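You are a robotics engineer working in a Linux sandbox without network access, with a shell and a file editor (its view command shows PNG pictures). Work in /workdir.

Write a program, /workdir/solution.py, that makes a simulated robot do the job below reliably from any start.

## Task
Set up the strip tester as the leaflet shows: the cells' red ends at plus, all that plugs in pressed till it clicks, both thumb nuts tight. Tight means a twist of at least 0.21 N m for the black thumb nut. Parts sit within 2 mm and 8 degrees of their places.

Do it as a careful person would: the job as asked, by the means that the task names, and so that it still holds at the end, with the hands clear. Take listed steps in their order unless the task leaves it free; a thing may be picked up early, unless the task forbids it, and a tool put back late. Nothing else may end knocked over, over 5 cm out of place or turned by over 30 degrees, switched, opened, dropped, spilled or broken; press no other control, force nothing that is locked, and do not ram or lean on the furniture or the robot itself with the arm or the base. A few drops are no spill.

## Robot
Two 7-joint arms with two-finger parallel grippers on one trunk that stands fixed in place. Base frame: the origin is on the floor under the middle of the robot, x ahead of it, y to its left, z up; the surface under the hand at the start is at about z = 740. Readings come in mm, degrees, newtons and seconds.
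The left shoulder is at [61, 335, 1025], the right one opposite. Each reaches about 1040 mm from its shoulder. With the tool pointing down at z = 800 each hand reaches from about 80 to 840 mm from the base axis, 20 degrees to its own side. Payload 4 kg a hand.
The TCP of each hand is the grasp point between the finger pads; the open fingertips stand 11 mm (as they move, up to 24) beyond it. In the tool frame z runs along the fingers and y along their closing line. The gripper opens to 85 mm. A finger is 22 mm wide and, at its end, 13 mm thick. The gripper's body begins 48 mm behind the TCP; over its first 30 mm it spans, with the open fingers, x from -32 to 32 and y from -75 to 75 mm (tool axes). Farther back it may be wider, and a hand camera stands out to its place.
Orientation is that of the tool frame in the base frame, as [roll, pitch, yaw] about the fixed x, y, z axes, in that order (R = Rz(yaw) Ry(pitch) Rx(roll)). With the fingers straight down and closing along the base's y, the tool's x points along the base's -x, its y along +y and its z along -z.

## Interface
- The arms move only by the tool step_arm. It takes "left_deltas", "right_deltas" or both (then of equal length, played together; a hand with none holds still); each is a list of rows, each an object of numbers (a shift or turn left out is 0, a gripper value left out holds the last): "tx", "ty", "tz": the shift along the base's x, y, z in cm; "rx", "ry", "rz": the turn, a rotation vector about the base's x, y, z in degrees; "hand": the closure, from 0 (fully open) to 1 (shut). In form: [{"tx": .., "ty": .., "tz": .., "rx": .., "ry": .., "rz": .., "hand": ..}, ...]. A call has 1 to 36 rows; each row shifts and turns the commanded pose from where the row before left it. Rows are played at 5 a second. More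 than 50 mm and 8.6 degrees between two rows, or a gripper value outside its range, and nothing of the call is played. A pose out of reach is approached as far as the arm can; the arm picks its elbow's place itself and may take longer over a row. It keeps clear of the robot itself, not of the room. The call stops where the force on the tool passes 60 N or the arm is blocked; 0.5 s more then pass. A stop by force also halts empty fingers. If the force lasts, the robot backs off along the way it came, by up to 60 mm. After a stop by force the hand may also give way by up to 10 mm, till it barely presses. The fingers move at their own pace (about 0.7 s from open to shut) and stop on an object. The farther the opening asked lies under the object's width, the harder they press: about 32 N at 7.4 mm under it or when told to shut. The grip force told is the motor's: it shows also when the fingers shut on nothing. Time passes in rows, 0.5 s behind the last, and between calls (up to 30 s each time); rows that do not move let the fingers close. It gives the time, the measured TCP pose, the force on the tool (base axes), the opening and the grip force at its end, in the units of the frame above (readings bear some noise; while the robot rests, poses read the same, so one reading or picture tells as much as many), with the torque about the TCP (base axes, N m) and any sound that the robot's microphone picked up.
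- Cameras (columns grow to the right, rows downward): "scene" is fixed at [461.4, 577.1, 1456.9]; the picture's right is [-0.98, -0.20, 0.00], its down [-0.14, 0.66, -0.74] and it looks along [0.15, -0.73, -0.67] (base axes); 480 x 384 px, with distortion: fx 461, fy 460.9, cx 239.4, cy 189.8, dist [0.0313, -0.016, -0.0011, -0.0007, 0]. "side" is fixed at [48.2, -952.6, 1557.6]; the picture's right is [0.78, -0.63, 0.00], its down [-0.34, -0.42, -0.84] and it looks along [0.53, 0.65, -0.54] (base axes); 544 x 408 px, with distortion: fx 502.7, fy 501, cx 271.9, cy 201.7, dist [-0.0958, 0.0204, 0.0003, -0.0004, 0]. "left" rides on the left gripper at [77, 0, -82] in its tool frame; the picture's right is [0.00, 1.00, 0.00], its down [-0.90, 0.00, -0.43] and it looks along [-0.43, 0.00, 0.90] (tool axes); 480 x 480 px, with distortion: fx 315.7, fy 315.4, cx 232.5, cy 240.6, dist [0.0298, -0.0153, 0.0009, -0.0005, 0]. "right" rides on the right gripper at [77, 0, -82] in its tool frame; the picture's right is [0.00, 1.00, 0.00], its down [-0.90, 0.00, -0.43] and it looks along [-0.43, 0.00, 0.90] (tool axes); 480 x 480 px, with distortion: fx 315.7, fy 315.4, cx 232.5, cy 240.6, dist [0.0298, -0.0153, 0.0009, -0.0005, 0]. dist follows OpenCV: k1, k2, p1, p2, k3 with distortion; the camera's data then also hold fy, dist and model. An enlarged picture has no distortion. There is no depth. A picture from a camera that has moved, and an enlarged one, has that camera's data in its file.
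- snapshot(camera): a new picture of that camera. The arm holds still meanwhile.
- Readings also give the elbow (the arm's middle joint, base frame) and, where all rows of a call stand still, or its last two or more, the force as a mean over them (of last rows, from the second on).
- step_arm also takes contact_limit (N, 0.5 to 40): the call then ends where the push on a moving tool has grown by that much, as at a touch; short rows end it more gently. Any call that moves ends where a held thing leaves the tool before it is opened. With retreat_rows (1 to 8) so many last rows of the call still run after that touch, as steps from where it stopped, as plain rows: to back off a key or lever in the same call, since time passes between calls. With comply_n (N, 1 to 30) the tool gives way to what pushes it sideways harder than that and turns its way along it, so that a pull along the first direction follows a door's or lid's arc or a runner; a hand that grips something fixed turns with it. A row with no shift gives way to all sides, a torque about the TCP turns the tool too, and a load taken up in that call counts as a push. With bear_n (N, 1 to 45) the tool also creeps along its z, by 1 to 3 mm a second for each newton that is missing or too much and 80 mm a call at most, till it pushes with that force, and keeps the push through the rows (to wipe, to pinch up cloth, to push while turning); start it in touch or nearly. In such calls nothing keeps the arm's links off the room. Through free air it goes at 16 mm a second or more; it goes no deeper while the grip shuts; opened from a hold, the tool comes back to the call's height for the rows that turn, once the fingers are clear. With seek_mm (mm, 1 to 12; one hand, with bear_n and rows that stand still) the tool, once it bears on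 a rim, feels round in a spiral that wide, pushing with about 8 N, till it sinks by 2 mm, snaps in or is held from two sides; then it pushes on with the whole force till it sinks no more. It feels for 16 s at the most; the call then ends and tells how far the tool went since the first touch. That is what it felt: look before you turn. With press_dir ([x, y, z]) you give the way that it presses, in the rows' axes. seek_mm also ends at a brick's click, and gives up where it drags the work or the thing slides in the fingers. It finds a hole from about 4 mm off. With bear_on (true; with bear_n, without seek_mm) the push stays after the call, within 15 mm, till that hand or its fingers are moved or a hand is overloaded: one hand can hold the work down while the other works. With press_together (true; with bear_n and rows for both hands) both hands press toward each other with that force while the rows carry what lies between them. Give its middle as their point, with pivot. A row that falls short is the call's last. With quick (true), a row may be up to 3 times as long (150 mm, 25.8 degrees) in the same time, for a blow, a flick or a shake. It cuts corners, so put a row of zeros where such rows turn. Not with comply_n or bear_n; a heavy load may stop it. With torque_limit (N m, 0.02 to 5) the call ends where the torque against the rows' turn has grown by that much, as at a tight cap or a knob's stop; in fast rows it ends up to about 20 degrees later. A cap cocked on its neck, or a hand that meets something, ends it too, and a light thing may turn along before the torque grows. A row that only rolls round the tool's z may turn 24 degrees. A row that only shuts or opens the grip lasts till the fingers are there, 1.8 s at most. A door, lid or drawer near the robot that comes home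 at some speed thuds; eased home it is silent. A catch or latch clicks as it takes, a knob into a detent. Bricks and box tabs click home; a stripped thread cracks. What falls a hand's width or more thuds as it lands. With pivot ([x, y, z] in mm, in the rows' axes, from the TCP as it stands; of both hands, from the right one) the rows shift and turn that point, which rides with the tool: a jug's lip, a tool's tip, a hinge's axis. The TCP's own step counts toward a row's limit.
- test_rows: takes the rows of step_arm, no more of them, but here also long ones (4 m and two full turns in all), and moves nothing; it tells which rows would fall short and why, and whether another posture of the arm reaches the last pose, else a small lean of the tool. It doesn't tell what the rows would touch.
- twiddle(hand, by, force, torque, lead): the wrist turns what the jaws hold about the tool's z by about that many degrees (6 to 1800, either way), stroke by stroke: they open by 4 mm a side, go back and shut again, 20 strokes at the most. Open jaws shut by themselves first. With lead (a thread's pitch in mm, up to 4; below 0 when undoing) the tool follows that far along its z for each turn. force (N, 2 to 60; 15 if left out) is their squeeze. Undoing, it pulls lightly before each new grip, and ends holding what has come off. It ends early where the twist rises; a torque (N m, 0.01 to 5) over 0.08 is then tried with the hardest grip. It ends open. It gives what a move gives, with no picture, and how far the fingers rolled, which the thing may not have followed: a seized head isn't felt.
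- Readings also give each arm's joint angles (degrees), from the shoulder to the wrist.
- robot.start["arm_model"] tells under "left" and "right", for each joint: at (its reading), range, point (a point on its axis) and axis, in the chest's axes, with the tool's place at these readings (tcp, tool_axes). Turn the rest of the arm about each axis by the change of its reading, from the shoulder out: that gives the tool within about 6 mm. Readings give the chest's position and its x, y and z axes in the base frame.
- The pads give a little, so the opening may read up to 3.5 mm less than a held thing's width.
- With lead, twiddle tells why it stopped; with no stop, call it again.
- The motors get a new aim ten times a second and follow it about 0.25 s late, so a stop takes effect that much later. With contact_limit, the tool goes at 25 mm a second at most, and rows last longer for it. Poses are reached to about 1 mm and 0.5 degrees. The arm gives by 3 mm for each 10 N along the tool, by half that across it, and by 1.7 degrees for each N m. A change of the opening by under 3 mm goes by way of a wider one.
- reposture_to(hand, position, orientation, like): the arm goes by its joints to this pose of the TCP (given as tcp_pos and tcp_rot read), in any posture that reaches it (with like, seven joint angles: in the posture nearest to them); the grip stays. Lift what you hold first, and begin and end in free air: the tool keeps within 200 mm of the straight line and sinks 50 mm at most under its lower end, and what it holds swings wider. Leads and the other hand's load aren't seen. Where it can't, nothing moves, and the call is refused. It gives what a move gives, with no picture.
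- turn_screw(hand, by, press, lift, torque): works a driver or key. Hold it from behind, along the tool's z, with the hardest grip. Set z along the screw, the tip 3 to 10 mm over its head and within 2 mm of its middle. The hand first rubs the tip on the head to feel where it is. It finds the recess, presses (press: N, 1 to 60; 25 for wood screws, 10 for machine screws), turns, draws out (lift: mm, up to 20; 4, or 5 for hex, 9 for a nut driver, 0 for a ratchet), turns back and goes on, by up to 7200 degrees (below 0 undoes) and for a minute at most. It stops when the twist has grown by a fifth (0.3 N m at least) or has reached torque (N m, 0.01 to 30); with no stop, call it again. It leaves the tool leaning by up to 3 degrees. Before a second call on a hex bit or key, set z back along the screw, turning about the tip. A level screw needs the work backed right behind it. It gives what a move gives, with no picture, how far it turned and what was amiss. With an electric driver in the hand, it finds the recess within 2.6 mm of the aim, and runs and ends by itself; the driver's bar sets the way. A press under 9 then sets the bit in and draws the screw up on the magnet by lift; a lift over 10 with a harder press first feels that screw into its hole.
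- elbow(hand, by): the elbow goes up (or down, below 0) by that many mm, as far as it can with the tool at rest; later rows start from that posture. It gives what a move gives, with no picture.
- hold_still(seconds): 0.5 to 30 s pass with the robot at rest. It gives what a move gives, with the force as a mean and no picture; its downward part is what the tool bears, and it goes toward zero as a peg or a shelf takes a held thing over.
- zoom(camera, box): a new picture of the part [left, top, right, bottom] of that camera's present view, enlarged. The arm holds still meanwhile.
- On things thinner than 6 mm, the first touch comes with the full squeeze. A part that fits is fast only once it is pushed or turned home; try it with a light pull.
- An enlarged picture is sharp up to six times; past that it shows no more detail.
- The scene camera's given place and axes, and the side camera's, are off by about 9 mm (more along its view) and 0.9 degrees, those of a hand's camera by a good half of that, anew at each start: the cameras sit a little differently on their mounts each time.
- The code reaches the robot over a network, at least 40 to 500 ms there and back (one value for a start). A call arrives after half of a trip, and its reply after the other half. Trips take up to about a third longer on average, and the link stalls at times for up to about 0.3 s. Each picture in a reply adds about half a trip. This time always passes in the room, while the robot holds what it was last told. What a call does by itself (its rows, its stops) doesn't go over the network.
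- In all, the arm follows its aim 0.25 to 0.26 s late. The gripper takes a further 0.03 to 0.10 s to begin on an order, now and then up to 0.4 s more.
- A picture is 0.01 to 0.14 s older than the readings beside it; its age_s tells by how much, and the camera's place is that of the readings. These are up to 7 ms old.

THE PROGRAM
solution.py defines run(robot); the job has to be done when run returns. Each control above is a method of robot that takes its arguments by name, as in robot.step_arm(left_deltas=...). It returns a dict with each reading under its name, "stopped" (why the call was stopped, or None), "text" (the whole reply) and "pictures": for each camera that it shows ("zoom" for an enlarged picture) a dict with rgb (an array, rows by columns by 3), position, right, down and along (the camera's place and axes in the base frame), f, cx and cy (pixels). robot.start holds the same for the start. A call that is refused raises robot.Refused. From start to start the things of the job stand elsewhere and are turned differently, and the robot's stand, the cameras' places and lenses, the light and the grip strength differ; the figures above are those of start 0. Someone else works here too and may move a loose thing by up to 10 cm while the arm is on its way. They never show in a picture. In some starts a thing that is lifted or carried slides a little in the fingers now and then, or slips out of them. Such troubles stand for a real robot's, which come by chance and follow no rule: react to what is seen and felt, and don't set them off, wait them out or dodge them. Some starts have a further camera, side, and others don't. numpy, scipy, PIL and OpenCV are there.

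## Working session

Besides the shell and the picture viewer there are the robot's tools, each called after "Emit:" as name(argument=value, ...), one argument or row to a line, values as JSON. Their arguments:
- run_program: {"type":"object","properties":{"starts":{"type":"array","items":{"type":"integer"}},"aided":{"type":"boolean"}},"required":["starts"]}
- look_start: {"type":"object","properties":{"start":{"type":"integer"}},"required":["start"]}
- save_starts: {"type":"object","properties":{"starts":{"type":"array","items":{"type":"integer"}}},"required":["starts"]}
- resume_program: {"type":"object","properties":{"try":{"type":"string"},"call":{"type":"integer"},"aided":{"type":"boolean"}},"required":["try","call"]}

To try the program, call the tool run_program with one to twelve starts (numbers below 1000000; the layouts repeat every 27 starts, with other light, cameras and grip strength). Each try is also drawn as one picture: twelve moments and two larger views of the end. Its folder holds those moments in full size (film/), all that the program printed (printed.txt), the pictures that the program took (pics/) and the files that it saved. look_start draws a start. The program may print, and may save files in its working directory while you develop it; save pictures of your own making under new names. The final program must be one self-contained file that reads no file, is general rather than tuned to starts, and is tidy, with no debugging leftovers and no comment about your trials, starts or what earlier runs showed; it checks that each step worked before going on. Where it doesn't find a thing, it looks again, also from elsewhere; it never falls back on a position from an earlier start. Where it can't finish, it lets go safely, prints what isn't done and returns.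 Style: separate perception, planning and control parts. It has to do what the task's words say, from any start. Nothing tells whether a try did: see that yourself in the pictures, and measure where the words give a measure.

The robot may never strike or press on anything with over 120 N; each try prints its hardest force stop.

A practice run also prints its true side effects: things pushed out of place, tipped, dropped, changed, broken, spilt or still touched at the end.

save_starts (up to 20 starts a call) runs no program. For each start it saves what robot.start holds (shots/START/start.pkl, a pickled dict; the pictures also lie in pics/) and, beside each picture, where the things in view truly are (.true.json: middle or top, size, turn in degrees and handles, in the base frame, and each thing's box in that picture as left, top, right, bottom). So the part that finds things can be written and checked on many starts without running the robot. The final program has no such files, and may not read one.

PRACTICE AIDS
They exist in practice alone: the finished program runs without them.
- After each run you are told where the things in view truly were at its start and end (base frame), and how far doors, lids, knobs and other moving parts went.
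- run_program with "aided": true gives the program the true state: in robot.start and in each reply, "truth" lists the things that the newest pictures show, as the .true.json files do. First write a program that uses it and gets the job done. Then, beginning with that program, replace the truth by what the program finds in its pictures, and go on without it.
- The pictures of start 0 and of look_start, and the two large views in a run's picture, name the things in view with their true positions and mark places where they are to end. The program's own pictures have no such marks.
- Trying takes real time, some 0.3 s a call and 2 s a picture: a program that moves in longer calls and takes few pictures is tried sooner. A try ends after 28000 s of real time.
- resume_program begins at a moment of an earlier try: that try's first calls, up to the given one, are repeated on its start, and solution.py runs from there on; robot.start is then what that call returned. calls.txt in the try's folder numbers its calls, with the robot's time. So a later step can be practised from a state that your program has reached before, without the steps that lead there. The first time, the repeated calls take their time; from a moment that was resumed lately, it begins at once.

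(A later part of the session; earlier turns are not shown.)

View /workdir/v/a.png

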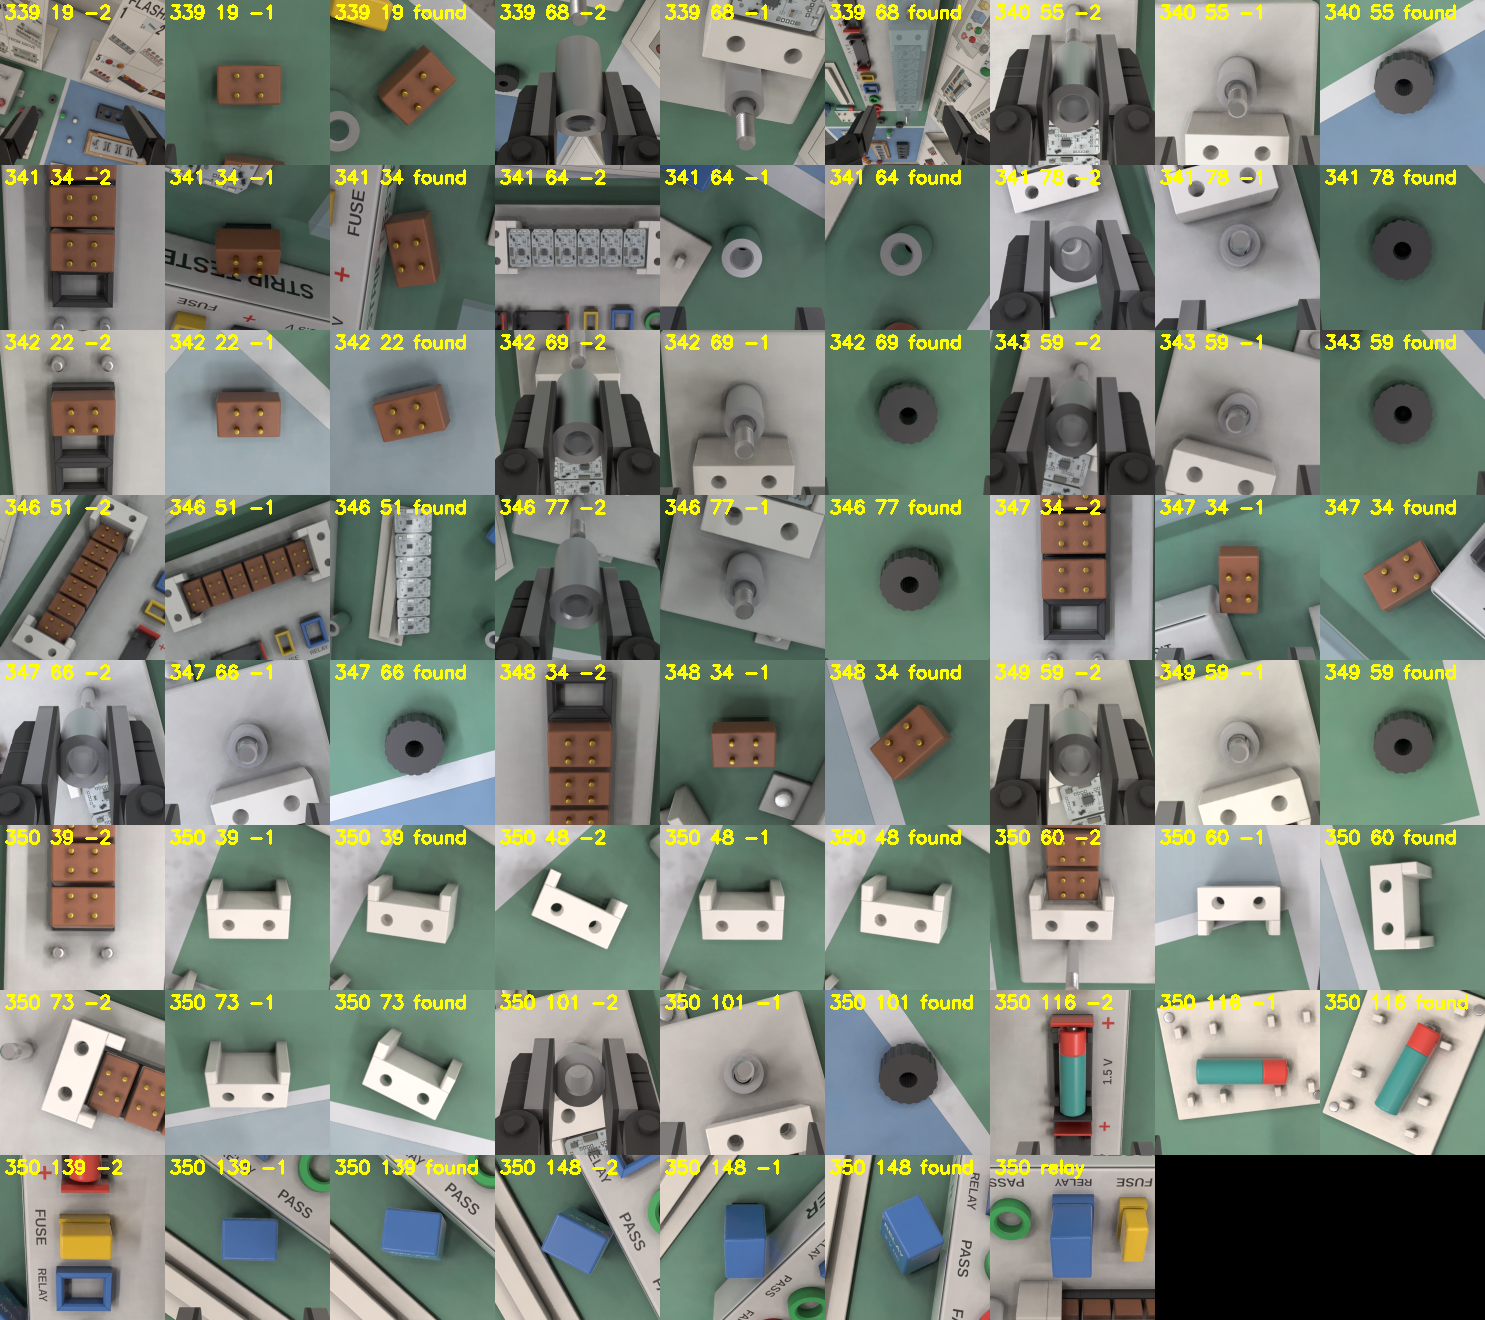

